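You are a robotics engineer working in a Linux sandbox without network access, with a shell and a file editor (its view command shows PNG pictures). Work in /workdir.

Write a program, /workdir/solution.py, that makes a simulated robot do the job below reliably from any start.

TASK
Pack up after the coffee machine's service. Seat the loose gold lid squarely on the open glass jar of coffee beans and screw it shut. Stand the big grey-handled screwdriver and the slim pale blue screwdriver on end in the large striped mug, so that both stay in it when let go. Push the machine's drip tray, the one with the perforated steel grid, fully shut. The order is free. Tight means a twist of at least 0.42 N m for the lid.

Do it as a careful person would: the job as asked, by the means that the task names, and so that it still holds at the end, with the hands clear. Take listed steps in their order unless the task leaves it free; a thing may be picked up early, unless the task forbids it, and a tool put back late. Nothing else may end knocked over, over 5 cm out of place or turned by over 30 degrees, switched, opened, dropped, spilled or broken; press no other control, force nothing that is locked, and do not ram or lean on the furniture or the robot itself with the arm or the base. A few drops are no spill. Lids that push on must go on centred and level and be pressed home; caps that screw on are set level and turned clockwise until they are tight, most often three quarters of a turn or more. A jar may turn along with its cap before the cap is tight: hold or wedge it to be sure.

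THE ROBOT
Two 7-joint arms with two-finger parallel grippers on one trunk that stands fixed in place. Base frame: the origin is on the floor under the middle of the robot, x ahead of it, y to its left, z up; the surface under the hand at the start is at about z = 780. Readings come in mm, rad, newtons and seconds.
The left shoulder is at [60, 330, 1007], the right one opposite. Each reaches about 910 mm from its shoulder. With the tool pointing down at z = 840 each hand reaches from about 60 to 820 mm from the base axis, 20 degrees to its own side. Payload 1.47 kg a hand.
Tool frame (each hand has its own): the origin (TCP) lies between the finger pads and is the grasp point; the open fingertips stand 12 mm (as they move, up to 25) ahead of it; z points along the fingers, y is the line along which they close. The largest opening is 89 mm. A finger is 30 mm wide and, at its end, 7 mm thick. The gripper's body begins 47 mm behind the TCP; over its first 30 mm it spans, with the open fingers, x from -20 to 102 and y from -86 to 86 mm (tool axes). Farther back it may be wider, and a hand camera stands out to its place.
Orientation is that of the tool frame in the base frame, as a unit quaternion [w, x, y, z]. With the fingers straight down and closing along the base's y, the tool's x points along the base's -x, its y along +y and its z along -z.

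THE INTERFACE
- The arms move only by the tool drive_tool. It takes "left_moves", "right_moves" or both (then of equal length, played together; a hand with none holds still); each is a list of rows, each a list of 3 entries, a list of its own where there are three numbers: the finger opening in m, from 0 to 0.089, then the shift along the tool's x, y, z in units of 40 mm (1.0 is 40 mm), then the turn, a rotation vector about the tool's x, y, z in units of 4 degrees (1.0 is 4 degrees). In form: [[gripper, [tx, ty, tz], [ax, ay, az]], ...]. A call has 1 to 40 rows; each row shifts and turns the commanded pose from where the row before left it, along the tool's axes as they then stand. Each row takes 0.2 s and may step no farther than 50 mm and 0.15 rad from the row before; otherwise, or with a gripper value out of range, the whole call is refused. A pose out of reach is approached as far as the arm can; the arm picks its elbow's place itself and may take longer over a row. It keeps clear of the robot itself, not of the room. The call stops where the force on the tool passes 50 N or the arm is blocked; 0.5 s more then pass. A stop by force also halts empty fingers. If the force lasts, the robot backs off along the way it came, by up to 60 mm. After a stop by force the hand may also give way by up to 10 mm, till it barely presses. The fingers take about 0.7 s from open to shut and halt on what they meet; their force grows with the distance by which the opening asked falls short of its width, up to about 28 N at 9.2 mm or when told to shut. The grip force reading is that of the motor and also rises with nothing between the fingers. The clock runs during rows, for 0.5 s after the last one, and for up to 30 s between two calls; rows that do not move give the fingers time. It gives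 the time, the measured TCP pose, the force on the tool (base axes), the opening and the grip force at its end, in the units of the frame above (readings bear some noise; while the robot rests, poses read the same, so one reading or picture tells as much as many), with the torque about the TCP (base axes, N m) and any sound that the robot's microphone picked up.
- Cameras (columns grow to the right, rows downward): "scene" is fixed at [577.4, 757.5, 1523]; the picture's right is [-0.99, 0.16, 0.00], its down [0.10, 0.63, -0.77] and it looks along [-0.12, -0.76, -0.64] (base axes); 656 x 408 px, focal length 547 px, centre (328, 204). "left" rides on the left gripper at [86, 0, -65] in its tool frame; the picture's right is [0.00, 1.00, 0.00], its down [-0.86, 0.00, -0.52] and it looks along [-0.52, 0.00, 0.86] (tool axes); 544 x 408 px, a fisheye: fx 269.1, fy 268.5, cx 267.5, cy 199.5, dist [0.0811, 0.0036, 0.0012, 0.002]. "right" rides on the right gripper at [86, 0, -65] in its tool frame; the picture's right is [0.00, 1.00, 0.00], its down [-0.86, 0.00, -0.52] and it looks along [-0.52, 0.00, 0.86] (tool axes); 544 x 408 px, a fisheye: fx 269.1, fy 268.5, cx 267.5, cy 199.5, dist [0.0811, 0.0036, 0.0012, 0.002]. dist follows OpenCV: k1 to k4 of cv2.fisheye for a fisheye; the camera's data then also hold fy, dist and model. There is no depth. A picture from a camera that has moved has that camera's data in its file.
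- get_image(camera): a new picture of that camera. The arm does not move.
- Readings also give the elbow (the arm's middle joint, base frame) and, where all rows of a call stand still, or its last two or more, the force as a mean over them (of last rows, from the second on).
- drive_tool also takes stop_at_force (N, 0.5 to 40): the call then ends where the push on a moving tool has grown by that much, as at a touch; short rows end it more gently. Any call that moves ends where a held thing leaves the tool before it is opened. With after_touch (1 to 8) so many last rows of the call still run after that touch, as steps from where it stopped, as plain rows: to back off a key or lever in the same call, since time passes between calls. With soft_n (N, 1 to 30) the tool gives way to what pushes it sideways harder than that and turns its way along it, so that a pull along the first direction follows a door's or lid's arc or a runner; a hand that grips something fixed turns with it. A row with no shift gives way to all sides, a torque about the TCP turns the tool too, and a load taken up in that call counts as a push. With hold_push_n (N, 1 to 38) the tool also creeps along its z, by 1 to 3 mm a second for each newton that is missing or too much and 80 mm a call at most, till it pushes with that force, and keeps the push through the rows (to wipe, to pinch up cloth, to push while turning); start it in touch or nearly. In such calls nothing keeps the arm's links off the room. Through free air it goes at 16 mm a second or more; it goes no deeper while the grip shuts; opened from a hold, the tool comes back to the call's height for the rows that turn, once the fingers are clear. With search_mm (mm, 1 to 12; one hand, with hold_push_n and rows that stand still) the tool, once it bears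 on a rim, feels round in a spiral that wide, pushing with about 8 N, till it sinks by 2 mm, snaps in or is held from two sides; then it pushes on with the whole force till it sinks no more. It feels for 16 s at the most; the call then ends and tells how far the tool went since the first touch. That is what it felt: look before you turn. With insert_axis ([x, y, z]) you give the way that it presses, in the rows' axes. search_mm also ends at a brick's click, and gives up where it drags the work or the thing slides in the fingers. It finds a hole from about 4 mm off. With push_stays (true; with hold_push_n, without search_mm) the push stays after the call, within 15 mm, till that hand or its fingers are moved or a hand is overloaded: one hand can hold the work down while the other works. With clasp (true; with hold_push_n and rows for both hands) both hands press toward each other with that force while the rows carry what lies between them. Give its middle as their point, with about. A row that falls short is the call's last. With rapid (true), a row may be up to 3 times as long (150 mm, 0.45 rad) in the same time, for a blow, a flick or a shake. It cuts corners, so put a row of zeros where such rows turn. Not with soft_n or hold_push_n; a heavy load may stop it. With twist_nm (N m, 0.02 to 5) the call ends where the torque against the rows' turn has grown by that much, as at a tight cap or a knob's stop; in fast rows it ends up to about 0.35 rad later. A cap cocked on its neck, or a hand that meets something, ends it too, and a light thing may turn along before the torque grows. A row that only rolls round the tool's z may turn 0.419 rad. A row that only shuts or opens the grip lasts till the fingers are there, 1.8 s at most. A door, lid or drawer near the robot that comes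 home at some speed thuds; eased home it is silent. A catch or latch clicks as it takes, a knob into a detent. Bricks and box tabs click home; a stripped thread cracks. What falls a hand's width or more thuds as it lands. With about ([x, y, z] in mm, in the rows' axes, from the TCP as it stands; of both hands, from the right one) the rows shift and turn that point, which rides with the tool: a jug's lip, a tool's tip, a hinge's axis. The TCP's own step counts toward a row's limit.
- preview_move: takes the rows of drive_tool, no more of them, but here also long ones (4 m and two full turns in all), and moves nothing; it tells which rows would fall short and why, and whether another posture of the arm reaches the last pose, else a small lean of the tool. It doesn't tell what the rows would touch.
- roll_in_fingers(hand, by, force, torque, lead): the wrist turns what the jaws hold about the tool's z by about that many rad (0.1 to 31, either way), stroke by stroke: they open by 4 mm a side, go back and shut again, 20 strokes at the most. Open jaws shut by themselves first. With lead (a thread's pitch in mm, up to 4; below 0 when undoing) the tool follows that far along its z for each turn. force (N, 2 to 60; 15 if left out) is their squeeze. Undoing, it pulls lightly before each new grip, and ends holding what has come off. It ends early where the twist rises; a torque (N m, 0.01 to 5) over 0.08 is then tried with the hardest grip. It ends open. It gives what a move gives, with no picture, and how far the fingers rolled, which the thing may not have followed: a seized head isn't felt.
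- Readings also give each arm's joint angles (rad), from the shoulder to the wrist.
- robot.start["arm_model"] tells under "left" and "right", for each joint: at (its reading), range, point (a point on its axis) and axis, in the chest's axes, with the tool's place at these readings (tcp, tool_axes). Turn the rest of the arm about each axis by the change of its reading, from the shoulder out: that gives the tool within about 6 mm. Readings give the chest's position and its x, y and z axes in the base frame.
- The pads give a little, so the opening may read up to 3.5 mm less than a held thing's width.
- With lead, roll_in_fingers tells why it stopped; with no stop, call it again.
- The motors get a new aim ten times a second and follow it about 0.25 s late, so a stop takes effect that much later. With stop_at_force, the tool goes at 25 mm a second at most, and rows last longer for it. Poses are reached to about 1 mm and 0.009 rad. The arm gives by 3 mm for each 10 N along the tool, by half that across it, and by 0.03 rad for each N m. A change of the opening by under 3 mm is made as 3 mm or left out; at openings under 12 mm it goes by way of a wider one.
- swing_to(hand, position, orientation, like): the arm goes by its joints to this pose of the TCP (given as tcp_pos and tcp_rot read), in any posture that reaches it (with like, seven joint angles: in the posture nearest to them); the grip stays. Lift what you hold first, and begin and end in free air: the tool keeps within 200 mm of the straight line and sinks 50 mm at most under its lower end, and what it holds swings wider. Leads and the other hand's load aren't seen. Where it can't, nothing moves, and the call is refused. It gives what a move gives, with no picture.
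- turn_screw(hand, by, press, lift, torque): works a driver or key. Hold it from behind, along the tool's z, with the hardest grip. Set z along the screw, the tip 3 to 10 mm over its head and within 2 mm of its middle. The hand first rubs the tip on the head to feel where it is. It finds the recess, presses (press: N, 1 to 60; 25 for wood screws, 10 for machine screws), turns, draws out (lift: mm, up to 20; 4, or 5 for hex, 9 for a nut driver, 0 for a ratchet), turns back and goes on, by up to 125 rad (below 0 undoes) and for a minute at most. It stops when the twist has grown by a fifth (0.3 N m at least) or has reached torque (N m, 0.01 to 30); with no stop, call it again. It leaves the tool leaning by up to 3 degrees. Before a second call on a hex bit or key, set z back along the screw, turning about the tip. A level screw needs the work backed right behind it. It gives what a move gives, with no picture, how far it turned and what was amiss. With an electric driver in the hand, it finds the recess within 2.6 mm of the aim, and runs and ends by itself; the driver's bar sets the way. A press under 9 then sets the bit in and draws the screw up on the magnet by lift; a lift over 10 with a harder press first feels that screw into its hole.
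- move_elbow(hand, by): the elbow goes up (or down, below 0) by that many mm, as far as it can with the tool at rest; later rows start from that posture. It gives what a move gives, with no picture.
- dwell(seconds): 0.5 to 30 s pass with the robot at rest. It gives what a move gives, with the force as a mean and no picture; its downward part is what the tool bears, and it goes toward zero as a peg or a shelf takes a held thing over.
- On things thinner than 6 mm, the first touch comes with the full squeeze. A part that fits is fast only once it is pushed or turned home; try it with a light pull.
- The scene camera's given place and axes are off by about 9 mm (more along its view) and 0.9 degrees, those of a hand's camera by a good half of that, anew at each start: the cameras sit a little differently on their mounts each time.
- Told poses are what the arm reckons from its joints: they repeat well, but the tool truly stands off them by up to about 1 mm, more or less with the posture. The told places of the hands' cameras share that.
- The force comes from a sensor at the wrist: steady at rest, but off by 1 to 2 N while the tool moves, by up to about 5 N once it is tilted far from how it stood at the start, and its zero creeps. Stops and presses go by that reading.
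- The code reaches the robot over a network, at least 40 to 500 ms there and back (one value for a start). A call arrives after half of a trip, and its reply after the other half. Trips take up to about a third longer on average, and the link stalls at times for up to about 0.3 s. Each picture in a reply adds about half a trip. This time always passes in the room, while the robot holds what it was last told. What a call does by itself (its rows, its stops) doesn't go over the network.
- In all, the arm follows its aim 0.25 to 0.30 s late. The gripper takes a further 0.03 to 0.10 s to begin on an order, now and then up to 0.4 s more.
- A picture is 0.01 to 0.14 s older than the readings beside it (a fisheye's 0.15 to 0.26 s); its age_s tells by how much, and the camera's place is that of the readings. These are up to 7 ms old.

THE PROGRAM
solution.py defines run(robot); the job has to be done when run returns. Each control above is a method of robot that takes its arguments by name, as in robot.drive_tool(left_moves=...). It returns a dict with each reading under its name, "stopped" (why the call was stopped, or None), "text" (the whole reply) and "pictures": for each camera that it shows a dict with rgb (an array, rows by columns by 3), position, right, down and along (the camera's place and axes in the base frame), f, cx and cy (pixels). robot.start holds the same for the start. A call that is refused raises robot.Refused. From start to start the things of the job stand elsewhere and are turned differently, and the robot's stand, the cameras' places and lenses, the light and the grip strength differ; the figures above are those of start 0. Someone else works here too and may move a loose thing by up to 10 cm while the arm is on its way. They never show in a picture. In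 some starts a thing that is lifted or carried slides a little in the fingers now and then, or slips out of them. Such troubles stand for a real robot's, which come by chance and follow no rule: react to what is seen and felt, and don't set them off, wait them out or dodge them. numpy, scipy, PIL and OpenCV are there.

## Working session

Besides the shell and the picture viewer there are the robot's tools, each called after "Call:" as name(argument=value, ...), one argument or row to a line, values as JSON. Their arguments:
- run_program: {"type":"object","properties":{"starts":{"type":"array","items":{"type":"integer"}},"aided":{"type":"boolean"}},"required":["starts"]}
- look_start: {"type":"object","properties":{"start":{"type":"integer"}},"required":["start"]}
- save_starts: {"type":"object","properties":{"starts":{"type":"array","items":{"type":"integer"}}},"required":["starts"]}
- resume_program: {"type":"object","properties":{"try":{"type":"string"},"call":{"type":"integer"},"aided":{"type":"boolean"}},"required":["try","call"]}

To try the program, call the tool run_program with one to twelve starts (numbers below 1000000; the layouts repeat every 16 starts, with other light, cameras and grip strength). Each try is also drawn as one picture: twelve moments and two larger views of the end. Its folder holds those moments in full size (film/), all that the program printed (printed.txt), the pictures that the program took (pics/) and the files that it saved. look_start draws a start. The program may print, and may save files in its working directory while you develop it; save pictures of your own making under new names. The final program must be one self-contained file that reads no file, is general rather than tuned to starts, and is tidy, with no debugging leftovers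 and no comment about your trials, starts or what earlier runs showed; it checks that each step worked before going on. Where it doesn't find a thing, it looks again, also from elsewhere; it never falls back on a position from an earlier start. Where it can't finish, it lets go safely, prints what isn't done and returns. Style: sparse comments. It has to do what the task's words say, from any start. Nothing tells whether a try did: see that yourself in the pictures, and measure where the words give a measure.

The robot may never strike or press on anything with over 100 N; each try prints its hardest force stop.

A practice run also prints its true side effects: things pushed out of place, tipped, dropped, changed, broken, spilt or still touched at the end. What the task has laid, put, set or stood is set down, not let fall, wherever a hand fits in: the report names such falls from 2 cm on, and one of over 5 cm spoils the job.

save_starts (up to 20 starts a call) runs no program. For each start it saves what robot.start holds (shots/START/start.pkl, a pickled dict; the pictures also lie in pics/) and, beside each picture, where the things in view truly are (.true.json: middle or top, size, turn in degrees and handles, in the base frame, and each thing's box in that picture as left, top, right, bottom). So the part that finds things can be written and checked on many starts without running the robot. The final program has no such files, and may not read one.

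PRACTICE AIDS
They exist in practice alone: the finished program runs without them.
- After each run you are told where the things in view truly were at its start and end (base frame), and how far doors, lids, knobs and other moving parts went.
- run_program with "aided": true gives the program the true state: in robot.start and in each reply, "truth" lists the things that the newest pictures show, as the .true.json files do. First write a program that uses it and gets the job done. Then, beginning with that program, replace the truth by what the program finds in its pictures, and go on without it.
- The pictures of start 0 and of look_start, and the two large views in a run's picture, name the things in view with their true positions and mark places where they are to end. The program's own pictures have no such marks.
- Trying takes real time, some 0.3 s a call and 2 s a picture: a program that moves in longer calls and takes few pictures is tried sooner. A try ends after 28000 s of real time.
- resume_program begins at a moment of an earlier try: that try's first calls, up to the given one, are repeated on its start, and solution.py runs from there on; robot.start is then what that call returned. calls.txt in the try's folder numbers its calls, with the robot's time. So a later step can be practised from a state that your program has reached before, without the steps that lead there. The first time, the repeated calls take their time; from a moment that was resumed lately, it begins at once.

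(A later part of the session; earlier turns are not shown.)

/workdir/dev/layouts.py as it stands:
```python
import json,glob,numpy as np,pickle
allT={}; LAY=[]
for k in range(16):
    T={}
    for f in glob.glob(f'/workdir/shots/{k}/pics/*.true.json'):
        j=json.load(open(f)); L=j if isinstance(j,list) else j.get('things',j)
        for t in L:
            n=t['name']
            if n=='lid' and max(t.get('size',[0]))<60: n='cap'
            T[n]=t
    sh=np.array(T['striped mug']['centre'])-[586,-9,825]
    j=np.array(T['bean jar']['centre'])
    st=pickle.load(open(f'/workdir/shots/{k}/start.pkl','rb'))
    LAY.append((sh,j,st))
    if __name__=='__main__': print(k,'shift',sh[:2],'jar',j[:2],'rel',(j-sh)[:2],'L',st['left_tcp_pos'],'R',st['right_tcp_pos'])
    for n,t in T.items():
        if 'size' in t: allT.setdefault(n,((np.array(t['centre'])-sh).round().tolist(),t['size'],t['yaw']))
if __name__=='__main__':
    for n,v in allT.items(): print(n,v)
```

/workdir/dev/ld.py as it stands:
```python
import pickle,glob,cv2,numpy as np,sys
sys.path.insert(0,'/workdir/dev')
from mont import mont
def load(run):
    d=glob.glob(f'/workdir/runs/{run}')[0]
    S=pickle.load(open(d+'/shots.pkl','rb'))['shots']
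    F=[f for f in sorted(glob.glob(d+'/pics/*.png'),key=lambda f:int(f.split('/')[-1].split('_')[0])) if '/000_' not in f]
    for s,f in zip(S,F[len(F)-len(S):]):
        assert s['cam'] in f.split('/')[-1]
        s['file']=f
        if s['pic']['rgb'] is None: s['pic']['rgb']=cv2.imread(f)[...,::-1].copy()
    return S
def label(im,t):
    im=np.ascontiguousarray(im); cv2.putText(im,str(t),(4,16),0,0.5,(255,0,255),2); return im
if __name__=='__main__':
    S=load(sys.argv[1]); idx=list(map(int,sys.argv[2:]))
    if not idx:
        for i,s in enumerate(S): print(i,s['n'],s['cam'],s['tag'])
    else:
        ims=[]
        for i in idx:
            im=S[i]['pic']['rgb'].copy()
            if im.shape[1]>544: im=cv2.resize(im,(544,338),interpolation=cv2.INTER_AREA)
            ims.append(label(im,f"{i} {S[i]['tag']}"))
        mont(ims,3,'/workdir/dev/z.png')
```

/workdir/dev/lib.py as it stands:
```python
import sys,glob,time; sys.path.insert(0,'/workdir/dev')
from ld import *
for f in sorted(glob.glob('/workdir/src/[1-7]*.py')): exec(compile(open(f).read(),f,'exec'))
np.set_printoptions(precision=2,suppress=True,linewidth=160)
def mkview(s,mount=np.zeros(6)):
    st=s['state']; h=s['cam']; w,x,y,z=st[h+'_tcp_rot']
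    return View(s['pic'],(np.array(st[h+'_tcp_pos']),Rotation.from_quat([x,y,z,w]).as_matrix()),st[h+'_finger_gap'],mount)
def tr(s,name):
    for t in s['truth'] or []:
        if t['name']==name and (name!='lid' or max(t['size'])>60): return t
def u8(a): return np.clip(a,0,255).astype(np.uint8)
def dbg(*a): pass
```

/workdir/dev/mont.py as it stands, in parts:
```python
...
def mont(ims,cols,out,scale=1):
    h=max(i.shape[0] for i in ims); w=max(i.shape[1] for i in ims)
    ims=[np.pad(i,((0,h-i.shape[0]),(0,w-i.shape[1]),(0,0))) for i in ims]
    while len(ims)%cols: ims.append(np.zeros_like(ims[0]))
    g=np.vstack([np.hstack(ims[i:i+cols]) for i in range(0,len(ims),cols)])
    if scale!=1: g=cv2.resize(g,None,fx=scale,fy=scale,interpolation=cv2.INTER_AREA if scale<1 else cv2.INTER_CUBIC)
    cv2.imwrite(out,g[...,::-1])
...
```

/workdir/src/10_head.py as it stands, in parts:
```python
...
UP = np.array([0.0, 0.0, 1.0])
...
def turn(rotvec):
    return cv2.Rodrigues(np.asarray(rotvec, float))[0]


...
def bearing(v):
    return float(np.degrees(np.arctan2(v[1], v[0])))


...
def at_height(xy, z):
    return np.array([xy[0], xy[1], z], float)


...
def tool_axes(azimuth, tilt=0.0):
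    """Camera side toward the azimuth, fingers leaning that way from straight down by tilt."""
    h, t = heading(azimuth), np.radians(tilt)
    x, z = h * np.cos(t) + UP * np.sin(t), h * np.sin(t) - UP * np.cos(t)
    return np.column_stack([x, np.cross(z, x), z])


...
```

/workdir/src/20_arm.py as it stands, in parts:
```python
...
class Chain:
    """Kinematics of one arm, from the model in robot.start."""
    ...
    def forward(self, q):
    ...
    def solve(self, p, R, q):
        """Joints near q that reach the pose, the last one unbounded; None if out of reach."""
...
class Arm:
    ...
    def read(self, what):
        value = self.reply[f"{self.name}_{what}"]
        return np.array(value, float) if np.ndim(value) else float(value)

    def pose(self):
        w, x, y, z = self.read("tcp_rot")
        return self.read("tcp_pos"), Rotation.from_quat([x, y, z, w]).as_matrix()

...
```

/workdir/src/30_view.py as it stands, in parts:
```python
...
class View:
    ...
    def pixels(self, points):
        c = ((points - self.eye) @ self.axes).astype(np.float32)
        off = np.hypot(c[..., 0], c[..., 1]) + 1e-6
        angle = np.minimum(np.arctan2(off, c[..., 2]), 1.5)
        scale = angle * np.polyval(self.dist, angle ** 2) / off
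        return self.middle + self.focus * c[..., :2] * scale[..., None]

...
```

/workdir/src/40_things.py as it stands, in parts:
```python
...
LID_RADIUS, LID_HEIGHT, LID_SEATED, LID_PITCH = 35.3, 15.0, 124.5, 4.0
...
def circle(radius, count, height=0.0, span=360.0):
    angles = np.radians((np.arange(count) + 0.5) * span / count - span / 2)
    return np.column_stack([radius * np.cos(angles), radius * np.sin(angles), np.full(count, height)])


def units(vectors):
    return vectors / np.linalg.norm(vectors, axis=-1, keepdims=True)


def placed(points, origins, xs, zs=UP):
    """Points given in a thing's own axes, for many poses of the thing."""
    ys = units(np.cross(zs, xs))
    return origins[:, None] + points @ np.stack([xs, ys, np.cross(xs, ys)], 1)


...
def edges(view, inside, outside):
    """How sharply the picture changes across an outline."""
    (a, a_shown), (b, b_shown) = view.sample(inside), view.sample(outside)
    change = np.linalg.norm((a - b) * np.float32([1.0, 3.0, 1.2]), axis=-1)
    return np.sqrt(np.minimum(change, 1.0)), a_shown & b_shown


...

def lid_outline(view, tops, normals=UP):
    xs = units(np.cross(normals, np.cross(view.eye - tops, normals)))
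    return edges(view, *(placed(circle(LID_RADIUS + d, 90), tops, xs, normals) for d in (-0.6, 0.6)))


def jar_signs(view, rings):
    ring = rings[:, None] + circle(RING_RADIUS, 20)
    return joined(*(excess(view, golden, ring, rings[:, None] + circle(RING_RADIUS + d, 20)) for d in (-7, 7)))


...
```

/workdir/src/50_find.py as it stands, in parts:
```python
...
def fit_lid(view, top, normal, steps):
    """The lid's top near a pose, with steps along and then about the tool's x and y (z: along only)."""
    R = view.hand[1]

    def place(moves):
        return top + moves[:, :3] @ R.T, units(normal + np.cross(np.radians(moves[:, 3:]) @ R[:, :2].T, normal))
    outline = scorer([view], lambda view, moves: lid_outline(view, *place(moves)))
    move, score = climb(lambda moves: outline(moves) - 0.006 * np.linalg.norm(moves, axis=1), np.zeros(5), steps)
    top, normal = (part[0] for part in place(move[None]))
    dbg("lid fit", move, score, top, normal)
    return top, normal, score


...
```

```bash
cd /workdir && cat > dev/lg.sh <<'E'
#!/bin/bash
# lg.sh RUN : the debug lines only
grep -h "#\|@\|stopped\|heard\|reach" /workdir/runs/$1/log.txt | grep -v "@ first" | sed 's/T \[[^]]*\] //; s/the commanded pose.*//; s/stopped in row/stop/; s/(left hand): //; s/(right hand): //; s/the force on the tool changed by as much as was asked;//' | cut -c1-${2:-170}
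E
chmod +x dev/lg.sh; dev/lg.sh 013_start0
```

```text
   # tray [392.65, -202.1, 814.0, 1.8] 1.0
8 18.9 shut_tray/feel r [484.4, -198.5, 820.4] F [-2.4, 0.0, 0.7] gap 0.0 22.5 e -360 j7 -1.873 heard: click stop 17  
   # tray [504.41, -201.04, 814.0, -0.36] 0.86
   # calibration [0.89, 1.93, 1.16, 1.3, 0.38, 1.8] 0.26 1288
   # round lid_signs [382.8, 171.0, 795.0] 0.96 [381.03, 170.22, 795.0] 0.53
   # round jar_signs [405.18, 307.95, 884.0] 0.8 [405.36, 307.77, 884.0] 0.58
   # round mug_signs [600.0, -0.9, 871.0] 0.85 [600.72, -0.9, 871.0] 0.64
   # blue screwdriver [622.18, 133.24, 787.5, 8.6] 0.66 [0.23, 0.31]
   # grey screwdriver [688.24, 165.62, 791.0, 1.4] 0.62 [0.13, 0.17]
   # round lid_signs [377.13, 165.96, 795.0] 1.0 [380.58, 169.68, 795.0] 0.68
   # round lid_signs [383.04, 171.6, 795.0] 0.94 [380.22, 169.65, 795.0] 0.73
   @ held lid [0.2, -0.9, 12.1] at [381.0, 169.0, 788.0] -179.0 1
   # lid fit [-1.04, -0.06, 0.0, 0.0, 0.0] 0.68 [380.34, 170.31, 795.01] [0.0, 0.0, 1.0]
   # safest 3 18.0 {'bean jar': 3}
   @ held lid [0.4, 0.4, 12.0] at [420.0, 260.0, 943.0] 27.0 1
   # round jar_signs [404.04, 309.0, 884.0] 0.85 [405.99, 309.0, 884.0] 0.79
   @ held lid [0.4, 0.4, 12.0] at [420.0, 260.0, 943.0] 27.0 1
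   # lid fit [-1.11, 0.0, 1.56, 0.0, -2.64] 0.73 [420.26, 257.42, 948.35] [-0.02, 0.04, 1.0]
39 89.4 close_jar/seat_lid/feel l [406.3, 311.0, 917.9] F [-0.2, -0.3, 0.4] gap 70.3 27.6 e 325 j7 1.878 stop 8  
   # seat [0.86, -0.05, 6.74]
   @ held lid [0.8, 0.9, 11.9] at [407.0, 312.0, 906.0] 27.0 1
41 98.9 close_jar/seat_lid l [411.0, 310.2, 908.9] F [0.2, -0.3, 0.2] gap 70.3 27.8 e 324 j7 1.888 the left tool went since the first touch: [4.9, -1.0, -9.0] stop 3 it s
   # searched [5.56, -0.85, -2.26]
   @ moved bean jar [405.0, 309.0, 839.0] -> [411.0, 311.0, 839.0] 5.0 0
   @ held lid [0.7, 0.4, 11.9] at [411.0, 311.0, 897.0] 27.0 0
   # safest 3 18.0 {'bean jar': 3}
   # safest 3 18.0 {'bean jar': 3}
   # lid fit [2.5, 1.45, 0.0, 0.0, 0.0] 0.81 [412.11, 310.99, 904.5] [0.0, 0.0, 1.0]
   # lid fit [0.12, 0.0, 0.0, 0.0, -0.36] 0.84 [412.08, 311.1, 904.5] [-0.0, 0.01, 1.0]
50 117.7 close_jar/screw_lid/feel r [392.3, 263.9, 851.2] F [0.1, 0.7, 0.3] gap 88.9 0.1 e -178 j7 -0.764 the right forearm leant on something, up to 54 N hardest press o
   # TROUBLE the right hand did not get round the jar
   # safest 2 12.0 {'bean jar': 3}
   # safest 2 12.0 {'bean jar': 3}
   # lid fit [1.75, 2.8, 0.0, 0.0, 0.0] 0.66 [412.11, 311.41, 904.5] [0.0, 0.0, 1.0]
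   # lid fit [-0.48, -0.72, 0.27, -1.2, -0.12] 0.69 [411.95, 310.56, 904.23] [-0.02, -0.01, 1.0]
   # lid fit [3.25, 2.05, 0.0, 0.0, 0.0] 0.74 [410.51, 311.91, 904.5] [0.0, 0.0, 1.0]
   # lid fit [0.12, 0.0, -0.18, -0.36, 0.0] 0.77 [410.42, 312.0, 904.68] [-0.0, -0.0, 1.0]
   # turned 69.73 0.07
   # turned 139.71 0.08
   # turned 209.54 0.07
87 205.8 close_jar/screw_lid/twist l [409.3, 311.9, 907.7] F [-0.8, -0.4, 0.6] gap 71.4 28.0 e 320 j7 1.688 hardest press of base, trunk or arm so far: 54 N stops so far:
   # turned 267.71 0.67
   @ moved lid [410.0, 311.0, 897.0] -> [410.0, 312.0, 894.0] 127.0 0
   # blue screwdriver [621.88, 133.8, 787.5, 8.36] 0.5 [0.11, 0.26]
   # safest 5 109.55 {'handle': 11}
   # blue screwdriver [618.66, 132.36, 787.5, 8.6] 0.59 [0.0, 0.0]
   @ held blue screwdriver [51.4, -0.7, 25.0] at [687.0, 143.0, 787.0] -171.0 0
   @ held blue screwdriver [51.5, -0.7, 24.8] at [687.0, 143.0, 960.0] -171.0 0
   @ held blue screwdriver [51.6, 0.5, 25.0] at [583.0, 154.0, 1028.0] -50.0 20
   # round mug_signs [600.18, -0.9, 871.0] 0.82 [600.18, -0.45, 871.0] 0.71
   # safest 0 84.43 {'machine': 19, 'striped mug': 12, 'handle': 16}
   @ held blue screwdriver [51.6, 0.6, 24.2] at [609.0, -14.0, 977.0] -59.0 75
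122 278.6 stand_driver/feel l [589.8, 9.6, 904.6] F [0.4, -1.0, 0.4] gap 16.0 28.4 e 287 j7 0.272 hardest press of base, trunk or arm so far: 54 N stops so far: 1 stop 10
   # floor [-0.35, -0.28, 0.32]
   @ held blue screwdriver [51.0, 1.2, 24.8] at [599.0, 3.0, 849.0] -59.0 80
   # safest 1 6.0 {}
   @ moved blue screwdriver [599.0, 3.0, 849.0] -> [599.0, -4.0, 838.0] -63.0 71
   # safest 1 6.0 {}
   # round mug_signs [600.18, -0.81, 871.0] 0.8 [600.45, -0.63, 871.0] 0.68
   # standing blue screwdriver [-14.62, 20.1, 10.0, -24.6] 0.52 [601.83, -9.58, 840.9]
   # grey screwdriver [685.02, 165.36, 791.0, 2.28] 0.59 [0.14, 0.16]
   # grey screwdriver [682.86, 163.36, 791.0, 2.56] 0.62 [0.0, 0.01]
   @ held grey screwdriver [39.8, -0.4, 45.6] at [799.0, 169.0, 791.0] -178.0 0
   @ held grey screwdriver [39.0, -0.5, 46.4] at [798.0, 169.0, 959.0] -178.0 0
   @ held grey screwdriver [39.9, 1.8, 46.1] at [594.0, 142.0, 1011.0] -51.0 45
   # round mug_signs [600.45, 2.01, 871.0] 0.78 [600.18, -0.12, 871.0] 0.68
   @ held grey screwdriver [39.0, 1.1, 44.9] at [629.0, 10.0, 1017.0] -1.0 81
149 334.7 stand_driver/feel l [649.7, 25.5, 932.8] F [0.3, -0.9, 0.5] gap 24.3 28.0 e 310 j7 2.135 hardest press of base, trunk or arm so far: 54 N stops so far: 1 stop 8
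   # floor [-0.07, 0.87, 4.02]
   @ held grey screwdriver [39.4, 1.5, 45.2] at [630.0, 11.0, 878.0] -1.0 71
   @ moved blue screwdriver [599.0, -4.0, 838.0] -> [604.0, -3.0, 838.0] -68.0 73
   # safest 1 6.0 {}
   @ moved grey screwdriver [630.0, 11.0, 878.0] -> [633.0, 4.0, 872.0] -4.0 65
   @ moved blue screwdriver [604.0, -3.0, 838.0] -> [605.0, -6.0, 839.0] -72.0 74
   # safest 1 6.0 {}
   # round mug_signs [600.72, -0.48, 871.0] 0.73 [600.27, -0.48, 871.0] 0.66
   # standing blue screwdriver [-4.52, 16.48, 11.76, -24.96] 0.5 [606.68, -11.81, 842.72]
   # standing grey screwdriver [-25.14, 3.04, 31.84, 4.16] 0.59 [635.61, 3.75, 876.28]
```

View /workdir/runs/013_start0/film.png

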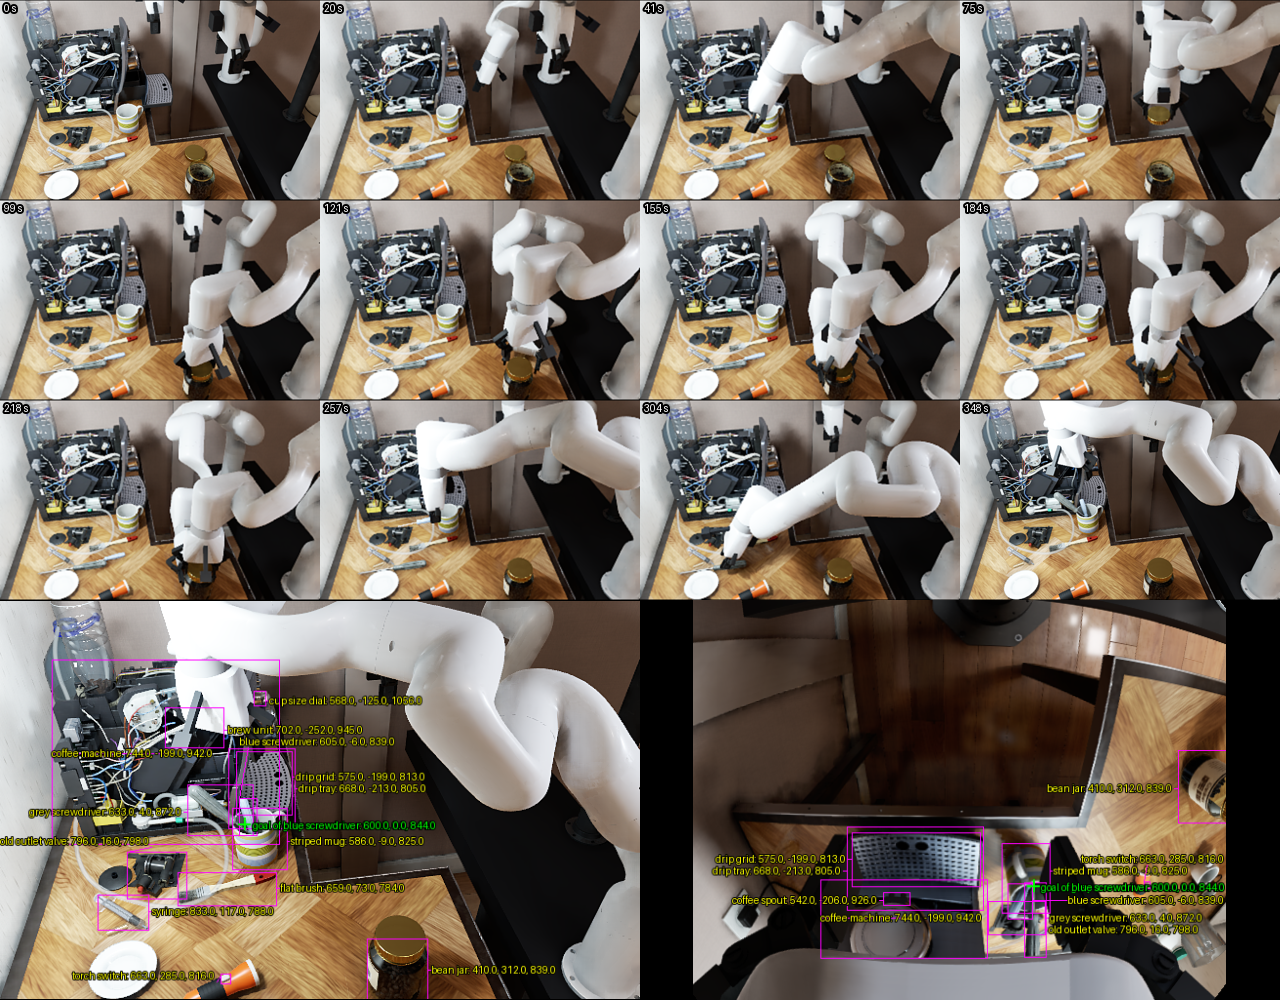

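```bash
cd /workdir && awk '$1>=44 && $1<=68' runs/013_start0/log.txt | grep " r \[" | sed 's/T \[[^]]*\] //' | cut -c1-150; grep "^50 " runs/013_start0/log.txt | cut -c150-; sed -n 48,52p runs/013_start0/calls.txt | cut -c1-200; ls runs/013_start0/film; grep -h "lid/grip r" runs/01[01]*/log.txt | grep "gap 8[012]" | sed 's/F .* q/q/' | cut -c1-110
```

```text
46 108.4 close_jar/screw_lid/travel r [316.3, 136.6, 1010.7] F [-0.4, 0.4, 0.0] gap 88.9 0.0 e -265 j7 -0.466
47 111.1 close_jar/screw_lid r [355.7, 208.0, 918.3] F [-0.5, 0.7, 0.3] gap 88.9 0.1 e -218 j7 -0.763
48 112.9 close_jar/screw_lid r [356.4, 207.8, 857.4] F [0.0, 0.6, 0.2] gap 88.9 0.1 e -198 j7 -0.759
49 114.6 close_jar/screw_lid/settle r [384.6, 260.0, 848.0] F [-0.2, 0.6, 0.0] gap 88.9 0.1 e -177 j7 -0.773
50 117.7 close_jar/screw_lid/feel r [392.3, 263.9, 851.2] F [0.1, 0.7, 0.3] gap 88.9 0.1 e -178 j7 -0.764 the right forearm leant on something, up to 
53 122.6 close_jar/screw_lid/grip r [392.3, 263.9, 851.3] F [-0.2, 0.8, 0.3] gap 88.9 0.1 e -178 j7 -0.764 hardest press of base, trunk or arm so far:
54 124.8 close_jar/screw_lid r [356.3, 208.2, 858.4] F [-0.3, 0.6, 0.4] gap 88.9 0.0 e -197 j7 -0.75 hardest press of base, trunk or arm so far: 54 N 
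55 126.7 close_jar/screw_lid r [356.4, 207.9, 917.7] F [-0.5, 0.5, 0.1] gap 88.9 0.0 e -217 j7 -0.745 hardest press of base, trunk or arm so far: 54 N
56 129.4 close_jar/screw_lid r [316.4, 135.8, 1009.5] F [-0.3, 0.5, 0.1] gap 88.9 0.0 e -283 j7 -0.333 hardest press of base, trunk or arm so far: 54 
57 134.2 close_jar/screw_lid/travel r [340.3, -130.5, 1059.1] F [0.4, 0.5, 0.0] gap 88.9 0.0 e -351 j7 -2.618 hardest press of base, trunk or arm so f
61 142.7 close_jar/screw_lid/travel r [415.0, 112.4, 1009.2] F [0.1, 0.3, 0.0] gap 88.9 0.1 e -286 j7 -1.11 hardest press of base, trunk or arm so far
62 145.4 close_jar/screw_lid r [413.8, 193.8, 917.9] F [-0.5, 0.8, 0.6] gap 88.9 0.1 e -268 j7 -2.704 hardest press of base, trunk or arm so far: 54 N
63 147.1 close_jar/screw_lid r [413.5, 193.9, 858.1] F [0.0, 0.8, 0.4] gap 88.9 0.1 e -257 j7 -2.838 hardest press of base, trunk or arm so far: 54 N 
64 148.8 close_jar/screw_lid/settle r [411.8, 252.9, 847.6] F [-0.3, 0.6, 0.5] gap 88.9 0.1 e -223 j7 -2.85 hardest press of base, trunk or arm so far
65 152.8 close_jar/screw_lid/feel r [411.5, 302.2, 838.9] F [-0.2, 0.3, 0.3] gap 88.9 0.0 e -191 j7 -2.836 hardest press of base, trunk or arm so far:
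66 154.8 close_jar/screw_lid/grip r [411.0, 302.2, 839.2] F [0.8, 0.1, 0.4] gap 83.2 28.0 e -191 j7 -2.84 hardest press of base, trunk or arm so far: 
ant on something, up to 54 N hardest press of base, trunk or arm so far: 54 N stops so far: 1 stopped in row 7 (right hand): the arm was blocked (forearm on something outside); the commanded pose is now t
48 112.9 s drive_tool
49 114.6 s drive_tool
50 117.7 s drive_tool
51 119.2 s drive_tool
52 121.3 s drive_tool
00_0s.png
01_20s.png
02_41s.png
03_75s.png
04_99s.png
05_121s.png
06_155s.png
07_184s.png
08_218s.png
09_257s.png
10_304s.png
11_348s.png
48 83.3 lid/grip r [548.6, 144.9, 839.6] q [1.1, 0.7, -0.5, 2.0, 2.6, 1.1, -2.6]
48 80.3 lid/grip r [497.6, 400.0, 840.3] q [1.1, 1.2, -0.2, 1.0, 2.4, 0.6, -2.4]
49 80.0 lid/grip r [471.4, 336.3, 839.0] q [1.1, 0.9, -0.2, 1.5, 2.5, 0.8, -2.6]
48 85.0 lid/grip r [307.0, 265.0, 839.3] q [0.6, 0.6, 0.4, 2.1, 2.5, 0.9, -3.1]
50 84.9 lid/grip r [284.4, 339.1, 838.6] q [1.0, 0.7, 0.2, 1.8, 2.5, 0.8, -2.9]
71 94.7 lid/grip r [426.8, 339.7, 839.4] q [1.4, 0.9, -0.5, 1.6, 2.6, 1.0, -2.4]
77 117.5 lid/grip r [352.4, 333.2, 838.8] q [1.1, 0.8, -0.1, 1.8, 2.5, 0.9, -2.8]
75 125.7 lid/grip r [440.5, 234.0, 839.6] q [1.1, 0.7, -0.3, 2.0, 2.6, 1.0, -2.7]
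```

```bash
cd /workdir/dev && cat > t2.py <<'E'
from lib import *
from layouts import LAY
st=LAY[0][2]; ch=Chain(st,'right'); print(ch.low,ch.high)
for q in ([1.1,0.8,-0.1,1.8,2.5,0.9,-2.8],[0.6,0.6,0.4,2.1,2.5,0.9,-3.1]):
    p,R,J,A=ch.forward(np.array(q)); print(p,'\n',J.round())
S=load('013_start0')
for s in S:
    if 'lid_on_jar' in s['tag']: 
        q=np.array(s['state']['right_joint angles']); print(s['n'],q,ch.forward(q)[2][3:].round().tolist())
E
python3 t2.py; grep -n "^5[12] " /workdir/runs/013_start0/log.txt | cut -c1-100; ls /workdir/runs/013_start0/
```

```text
[-3.05 -2.02 -3.05 -0.05 -3.05 -1.66 -3.05] [3.05 2.06 3.05 3.16 3.05 3.11 3.05]
[358.55 307.56 793.92] 
 [[  60. -330. 1007.]
 [  60. -330. 1007.]
 [ 155. -143. 1211.]
 [ 176. -113. 1174.]
 [ 317.   87.  921.]
 [ 317.   87.  921.]
 [ 350.  162.  830.]]
[332.42 251.03 847.58] 
 [[  60. -330. 1007.]
 [  60. -330. 1007.]
 [ 196. -237. 1249.]
 [ 218. -197. 1222.]
 [ 305.   20.  960.]
 [ 305.   20.  960.]
 [ 319.  104.  870.]]
45 [ 0.2  -0.49  0.33  2.21  0.15  1.4  -2.68] [[-36.0, -333.0, 1289.0], [272.0, -165.0, 1307.0], [272.0, -165.0, 1307.0], [340.0, -131.0, 1210.0]]
60 [ 0.36 -0.47  0.2   2.22  0.1   1.39 -2.62] [[-26.0, -351.0, 1291.0], [275.0, -170.0, 1306.0], [275.0, -170.0, 1306.0], [341.0, -132.0, 1209.0]]
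67 [ 0.46  0.89  0.56  1.67  2.07  0.67 -2.84] [[277.0, -191.0, 1156.0], [392.0, 71.0, 953.0], [392.0, 71.0, 953.0], [413.0, 155.0, 865.0]]
82:51 119.2 close_jar/screw_lid/grip l [411.3, 308.1, 909.8] F [-0.1, -0.3, -0.1] T [0.05, -0.01, -0
83:52 121.3 close_jar/screw_lid/rise l [410.8, 308.1, 980.3] F [-0.1, -0.4, 0.0] T [0.07, -0.02, -0.
calls.txt
film
film.png
log.txt
pics
printed.txt
shots.pkl
solution.py
```

```bash
cd /workdir/dev && cat > t2.py <<'E'
from lib import *
from layouts import LAY
like=np.array([1.2,0.6,-0.4,1.9,2.5,1.0,-2.5])
q0=np.array([0.3,-0.48,0.25,2.2,0.1,1.4,-2.65])
for k,(sh,jar,st) in enumerate(LAY):
    ch=Chain(st,'right')
    for aside in (20,):
        az=bearing(jar-ch.points[0])+aside; R=tool_axes(az,80); g=at_height(jar,838)-6*R[:,2]
        q1=ch.solve(g-150*R[:,2]+90*UP,R,like); q2=ch.solve(g-110*R[:,2],R,q1); q3=ch.solve(g,R,q2)
        T=[ch.forward(q0+(q1-q0)*u) for u in np.linspace(0,1,5)]
        print(k,jar[:2],q1,q3[4:],'elbow',min(t[2][3][1] for t in T).round(),[t[0].round().astype(int).tolist() for t in T[1:]])
E
python3 t2.py
```

```text
0 [405. 309.] [ 1.26  0.17 -0.47  2.34  2.33  0.95 -2.62] [ 2.61  0.98 -2.62] elbow -349.0 [[298, -3, 1046], [293, 92, 1051], [331, 147, 1025], [383, 157, 955]]
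1 [551. 151.] [ 1.1   0.06 -0.63  2.47  2.3   0.95 -2.66] [ 2.64  1.08 -2.62] elbow -353.0 [[316, -30, 1044], [340, 38, 1048], [410, 54, 1022], [485, 12, 955]]
2 [473. 342.] [ 1.23  0.35 -0.47  2.12  2.36  0.93 -2.53] [ 2.59  0.87 -2.5 ] elbow -344.0 [[315, 6, 1054], [329, 109, 1059], [382, 173, 1027], [442, 191, 955]]
3 [416. 428.] [ 1.29  0.47 -0.4   1.93  2.36  0.88 -2.47] [ 2.52  0.74 -2.4 ] elbow -344.0 [[318, 22, 1062], [327, 143, 1069], [365, 228, 1034], [402, 275, 955]]
4 [353. 341.] [ 1.31  0.18 -0.43  2.32  2.33  0.94 -2.62] [ 2.6   0.96 -2.63] elbow -348.0 [[293, 3, 1047], [278, 104, 1052], [303, 167, 1026], [343, 188, 955]]
5 [307. 271.] [ 1.29 -0.06 -0.45  2.59  2.26  0.94 -2.7 ] [ 2.6   1.09 -2.75] elbow -357.0 [[282, -14, 1039], [255, 70, 1042], [269, 116, 1022], [301, 117, 955]]
6 [284. 346.] [ 1.36  0.12 -0.4   2.39  2.32  0.94 -2.64] [ 2.59  0.98 -2.68] elbow -350.0 [[283, 4, 1044], [253, 105, 1050], [262, 169, 1026], [288, 192, 955]]
7 [442. 240.] [ 1.2   0.05 -0.54  2.48  2.3   0.95 -2.66] [ 2.62  1.06 -2.66] elbow -353.0 [[301, -17, 1043], [301, 64, 1047], [347, 102, 1023], [405, 91, 955]]
8 [550. 330.] [ 1.17  0.45 -0.49  2.    2.37  0.92 -2.47] [ 2.57  0.8  -2.41] elbow -344.0 [[330, 5, 1058], [363, 108, 1063], [435, 168, 1027], [506, 183, 955]]
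9 [407. 328.] [ 1.27  0.22 -0.46  2.28  2.34  0.94 -2.6 ] [ 2.6   0.94 -2.59] elbow -347.0 [[301, 1, 1048], [297, 100, 1053], [335, 160, 1026], [386, 176, 955]]
10 [498. 406.] [ 1.22  0.53 -0.44  1.85  2.36  0.87 -2.43] [ 2.51  0.69 -2.32] elbow -344.0 [[331, 19, 1064], [360, 135, 1070], [418, 214, 1033], [469, 255, 955]]
11 [475. 180.] [ 1.14 -0.04 -0.59  2.57  2.27  0.94 -2.7 ] [ 2.63  1.11 -2.68] elbow -356.0 [[305, -29, 1042], [313, 41, 1046], [365, 64, 1023], [425, 35, 955]]
12 [444. 348.] [ 1.25  0.32 -0.46  2.16  2.35  0.93 -2.55] [ 2.59  0.88 -2.52] elbow -344.0 [[310, 6, 1052], [317, 110, 1058], [363, 175, 1027], [419, 196, 955]]
13 [441. 340.] [ 1.25  0.29 -0.46  2.19  2.35  0.93 -2.56] [ 2.59  0.9  -2.54] elbow -344.0 [[308, 4, 1051], [314, 106, 1057], [360, 170, 1027], [415, 188, 955]]
14 [428. 345.] [ 1.26  0.29 -0.46  2.2   2.35  0.93 -2.57] [ 2.59  0.9  -2.55] elbow -344.0 [[307, 5, 1051], [309, 108, 1057], [352, 173, 1027], [405, 193, 955]]
15 [467. 278.] [ 1.21  0.19 -0.51  2.33  2.33  0.95 -2.61] [ 2.61  0.98 -2.6 ] elbow -348.0 [[307, -8, 1047], [315, 82, 1051], [367, 130, 1024], [430, 129, 955]]
```

```bash
cd /workdir/dev && cat > t2.py <<'E'
from lib import *
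S=load('013_start0'); m=np.array([0.89, 1.93, 1.16, 1.3, 0.38, 1.8])
ims=[]
for i,s in enumerate(S):
    if s['tag'].endswith(('take_lid','seat_lid','lid_on_jar')) and len(ims)<6:
        v=mkview(s,m); t=tr(s,'lid'); c=np.array(t['centre']); im=cv2.resize(s['pic']['rgb'],None,fx=2,fy=2,interpolation=cv2.INTER_CUBIC)
        for dz in (7.5,-7.5):
            for u in v.pixels(c+circle(LID_RADIUS,48,dz)): cv2.circle(im,tuple(((u+0.25)*2).round().astype(int)),1,(255,0,255),-1)
        ims.append(label(im[330:816,290:790].copy(),f"{i} {s['tag'][-12:]}"))
mont(ims,3,'z.png')
E
python3 t2.py
```

```text
(no output)
```

View /workdir/dev/z.png

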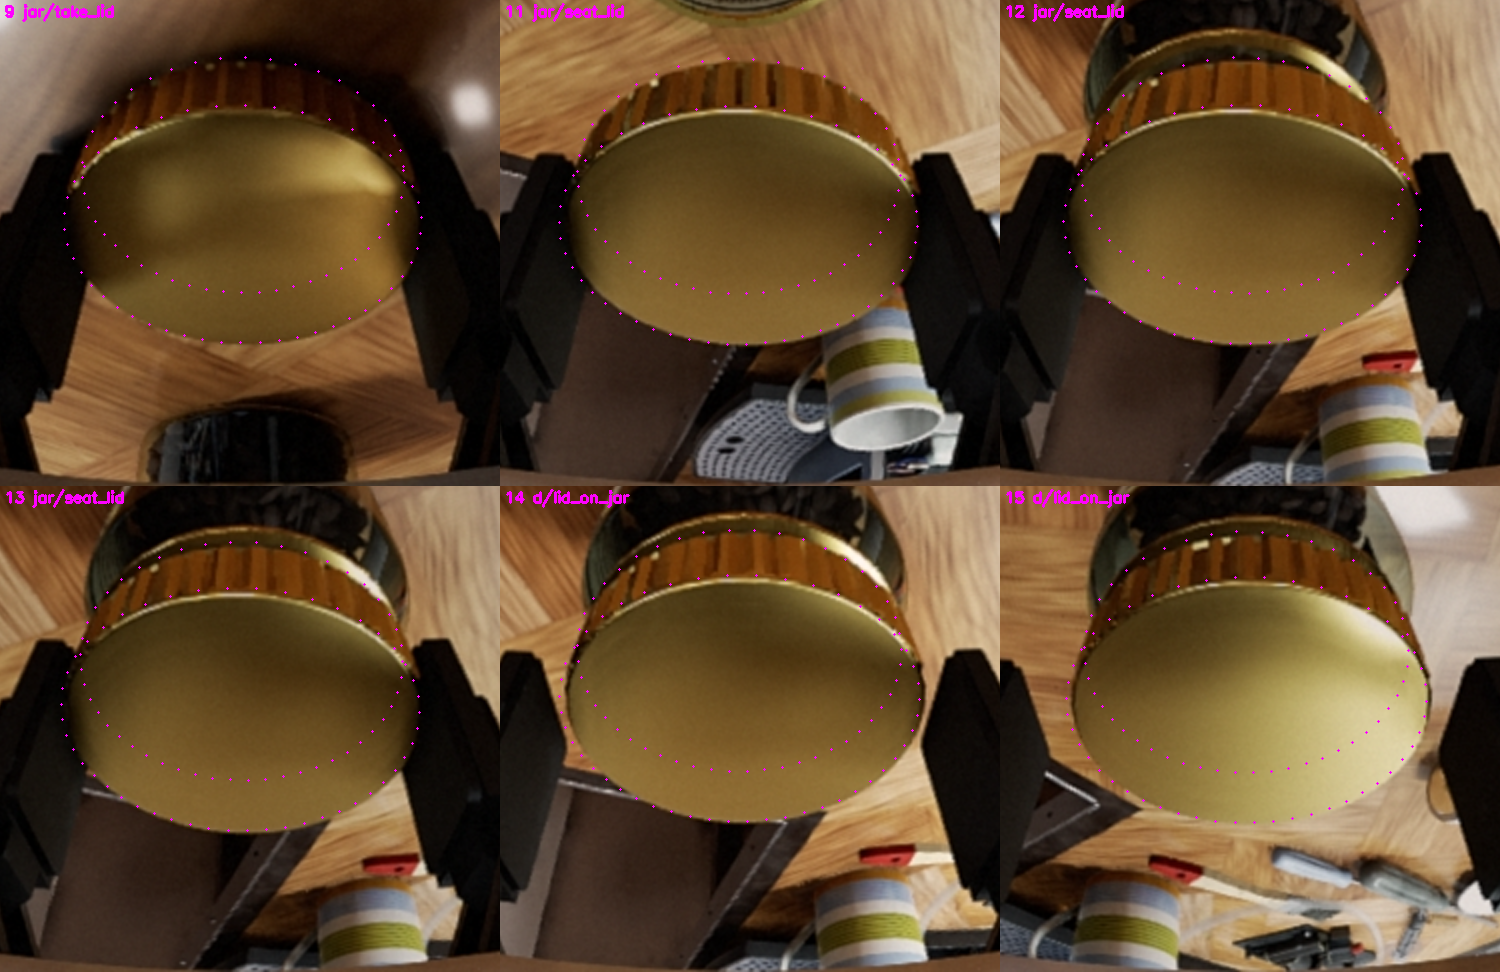

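```bash
cd /workdir && grep "held lid" runs/011_start12/log.txt | head -5; python3 - <<'E'
s=open('/workdir/src/40_things.py').read()
a=s.index('def lid_outline'); b=s.index('def jar_signs')
s=s[:a]+'''def lid_outline(view, tops, normals=UP):
    """The top's rounded rim, and the skirt's lower edge on the side that faces the camera."""
    xs = units(np.cross(normals, np.cross(view.eye - tops, normals)))
    rims = (np.vstack([circle(RT + d, 72, ZT), circle(LID_RADIUS + d, 24, -LID_HEIGHT, 120)]) for d in (-0.6, 0.6))
    return edges(view, *(placed(rim, tops, xs, normals) for rim in rims))


'''+s[b:]
open('/workdir/src/40_things.py','w').write(s)
E
cd dev; cat > t2.py <<'E'
from lib import *
import lib
M=pickle.load(open('/workdir/dev/mounts.pkl','rb'))
D=[]
for run in M:
    S=load(run); H=[s for s in S if s['cam']=='left' and s['state']['left_grip_force']>15 and 66<s['state']['left_finger_gap']<75 and tr(s,'lid')][:4]
    D.append((run,[(mkview(s,M[run]),np.array(tr(s,'lid')['centre'])+7.5*UP) for s in H]))
for RT,ZT in ((35.3,0),(35.0,-0.3),(35.0,-0.8),(34.7,-0.3)):
    lib.RT,lib.ZT=RT,ZT; A=[];B=[];C=[]
    for run,H in D:
        v,c=H[0]; c[2]=795; p,R=v.hand
        t,n,s=fit_lid(v,c+[1,1,0],UP,[2,1,0,0,0]); A.append(np.r_[((t-c)@R)[:2],s])
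        t,n,s=fit_lid(v,t,UP,[1.5,0,1.5,0,2]); pt,ax=(t-p)@R,n@R; B.append(np.r_[((t-c)@R)[[0,2]],np.degrees(ax[0])])
        for v,c2 in H[1:3]:
            p,R=v.hand; t,n,s=fit_lid(v,p+R@pt,R@ax,[1.5,0,1.5,0,2]); C.append(np.r_[((t-p)@R-pt)[[0,2]],np.degrees((n@R-ax)[0])])
    print(RT,ZT,*[(np.mean(X,0),np.std(X,0)) for X in (A,B,C)])
    if RT==35.0 and ZT==-0.3: print(np.array(C).round(1).tolist())
E
python3 t2.py | sed 's/array//g'
```

```text
   @ held lid [-0.4, 0.0, 12.9] at [380.0, 170.0, 788.0] 180.0 1
   @ held lid [-0.1, -0.1, 13.3] at [380.0, 170.0, 942.0] 180.0 1
   @ held lid [1.3, 0.7, 12.8] at [458.0, 301.0, 942.0] 34.0 1
   @ held lid [2.6, 0.4, 13.2] at [444.0, 350.0, 941.0] 31.0 1
   @ held lid [1.6, 0.1, 13.2] at [444.0, 349.0, 941.0] 31.0 1
35.3 0 (([-0.34,  0.86,  0.7 ]), ([0.72, 0.92, 0.04])) (([-0.21, -0.13,  0.62]), ([0.73, 0.34, 0.54])) (([-0.7 ,  0.63,  0.56]), ([0.85, 0.73, 0.75]))
35.0 -0.3 (([-0.43,  0.64,  0.66]), ([0.6 , 0.97, 0.05])) (([-0.02, -0.48,  1.03]), ([0.85, 0.55, 0.41])) (([-0.67,  0.54,  0.57]), ([0.96, 0.88, 0.96]))
[[0.3, 0.2, -0.2], [-2.1, 2.6, 1.9], [-0.4, -0.0, -0.4], [0.2, 1.1, 0.7], [-0.4, 0.4, 1.2], [-3.6, 3.2, 2.0], [-0.6, 0.4, 0.1], [0.2, -0.2, -0.8], [0.4, 0.2, 0.5], [0.2, -1.7, 3.7], [0.3, 0.4, 0.5], [-0.6, 1.1, 2.2], [-1.8, 0.7, -0.2], [0.2, 0.5, 0.6], [-0.5, 0.7, 0.4], [-1.5, 1.5, 1.4], [-0.6, 0.2, 0.8], [-0.6, 0.3, 0.8], [0.0, 0.5, 0.2], [-0.8, 2.0, 0.8], [-0.2, -0.4, 0.3], [-1.3, 0.8, 0.4], [-0.5, 0.3, 0.8], [0.7, 0.2, 0.2], [-0.6, -0.1, -0.8], [-2.0, 0.7, -0.2], [-0.3, -0.2, -0.6], [-1.5, 0.2, -0.4], [0.0, 0.3, 0.4], [-2.4, 0.7, 0.9]]
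35.0 -0.8 (([-0.55,  0.68,  0.64]), ([0.79, 0.83, 0.04])) (([ 0.36, -1.29,  0.87]), ([0.82, 0.54, 0.48])) (([-0.56,  0.5 ,  0.38]), ([0.83, 0.81, 0.77]))
34.7 -0.3 (([-0.37,  0.66,  0.63]), ([0.69, 0.74, 0.05])) (([ 0.01, -0.52,  1.43]), ([0.97, 0.59, 0.51])) (([-0.62,  0.5 ,  0.54]), ([0.88, 0.96, 1.21]))
```

```bash
cd /workdir && sed -i 's/circle(RT + d, 72, ZT)/circle(LID_RADIUS + d, 72)/' src/40_things.py && sed -i 's/outline(moves) - 0.006 \*/outline(moves) - PR */' src/50_find.py && cd dev && cat > t2.py <<'E'
from lib import *
import lib
M=pickle.load(open('/workdir/dev/mounts.pkl','rb'))
D=[]
for run in M:
    S=load(run); H=[s for s in S if s['cam']=='left' and s['state']['left_grip_force']>15 and 66<s['state']['left_finger_gap']<75 and tr(s,'lid')][:4]
    D.append((run,[(mkview(s,M[run]),np.array(tr(s,'lid')['centre'])+7.5*UP) for s in H]))
for PR in (0.006,0.015,0.025):
    lib.PR=PR; C={}
    for run,H in D:
        v,c=H[0]; c[2]=795; p,R=v.hand
        t,n,s=fit_lid(v,c+[1,1,0],UP,[2,1,0,0,0]); pt,ax=(t-p)@R,n@R
        for v,c2 in H[2:3]:
            p,R=v.hand
            for d in ((0,0,0),(4,0,0),(-4,0,0),(0,-4,0),(0,0,5),(3,-3,-4)):
                t,n,s=fit_lid(v,p+R@(pt+[d[0],0,d[1]]),R@turn([0,np.radians(d[2]),0])@ax,[1.5,0,1.5,0,2]); C.setdefault(d,[]).append(np.r_[((t-p)@R-pt)[[0,2]],np.degrees((n@R-ax)[0])])
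    for d,X in C.items(): print(PR,d,np.mean(X,0),np.std(X,0))
E
python3 t2.py | sed 's/array//g'
```

```text
0.006 (0, 0, 0) [-0.8   0.61  1.49] [0.91 0.87 1.31]
0.006 (4, 0, 0) [-0.02 -0.29  0.73] [1.56 1.59 1.57]
0.006 (-4, 0, 0) [-1.1   0.96  1.77] [0.94 1.   1.19]
0.006 (0, -4, 0) [ 0.68 -1.47  0.75] [1.49 1.64 1.99]
0.006 (0, 0, 5) [ 0.22 -0.55  0.19] [1.82 1.66 1.4 ]
0.006 (3, -3, -4) [-0.09 -0.79  2.4 ] [1.02 1.6  1.66]
0.015 (0, 0, 0) [-0.51  0.32  0.84] [0.71 0.53 0.85]
0.015 (4, 0, 0) [ 0.31 -0.5   0.27] [1.4  1.18 1.21]
0.015 (-4, 0, 0) [-1.08  1.06  1.49] [0.86 0.64 0.83]
0.015 (0, -4, 0) [ 0.96 -1.75  0.1 ] [1.33 1.32 1.39]
0.015 (0, 0, 5) [ 0.41 -0.76 -0.32] [1.37 1.21 1.3 ]
0.015 (3, -3, -4) [ 0.54 -1.61  2.43] [1.25 1.77 1.52]
0.025 (0, 0, 0) [-0.23  0.03  0.55] [0.57 0.4  0.69]
0.025 (4, 0, 0) [ 0.73 -0.97 -0.01] [1.15 0.92 0.7 ]
0.025 (-4, 0, 0) [-0.97  0.98  1.43] [0.74 0.68 0.88]
0.025 (0, -4, 0) [ 1.21 -2.04 -0.23] [0.99 1.15 1.04]
0.025 (0, 0, 5) [ 0.66 -1.11 -1.47] [0.95 0.77 0.93]
0.025 (3, -3, -4) [ 1.48 -3.05  2.97] [1.18 1.23 1.25]
```

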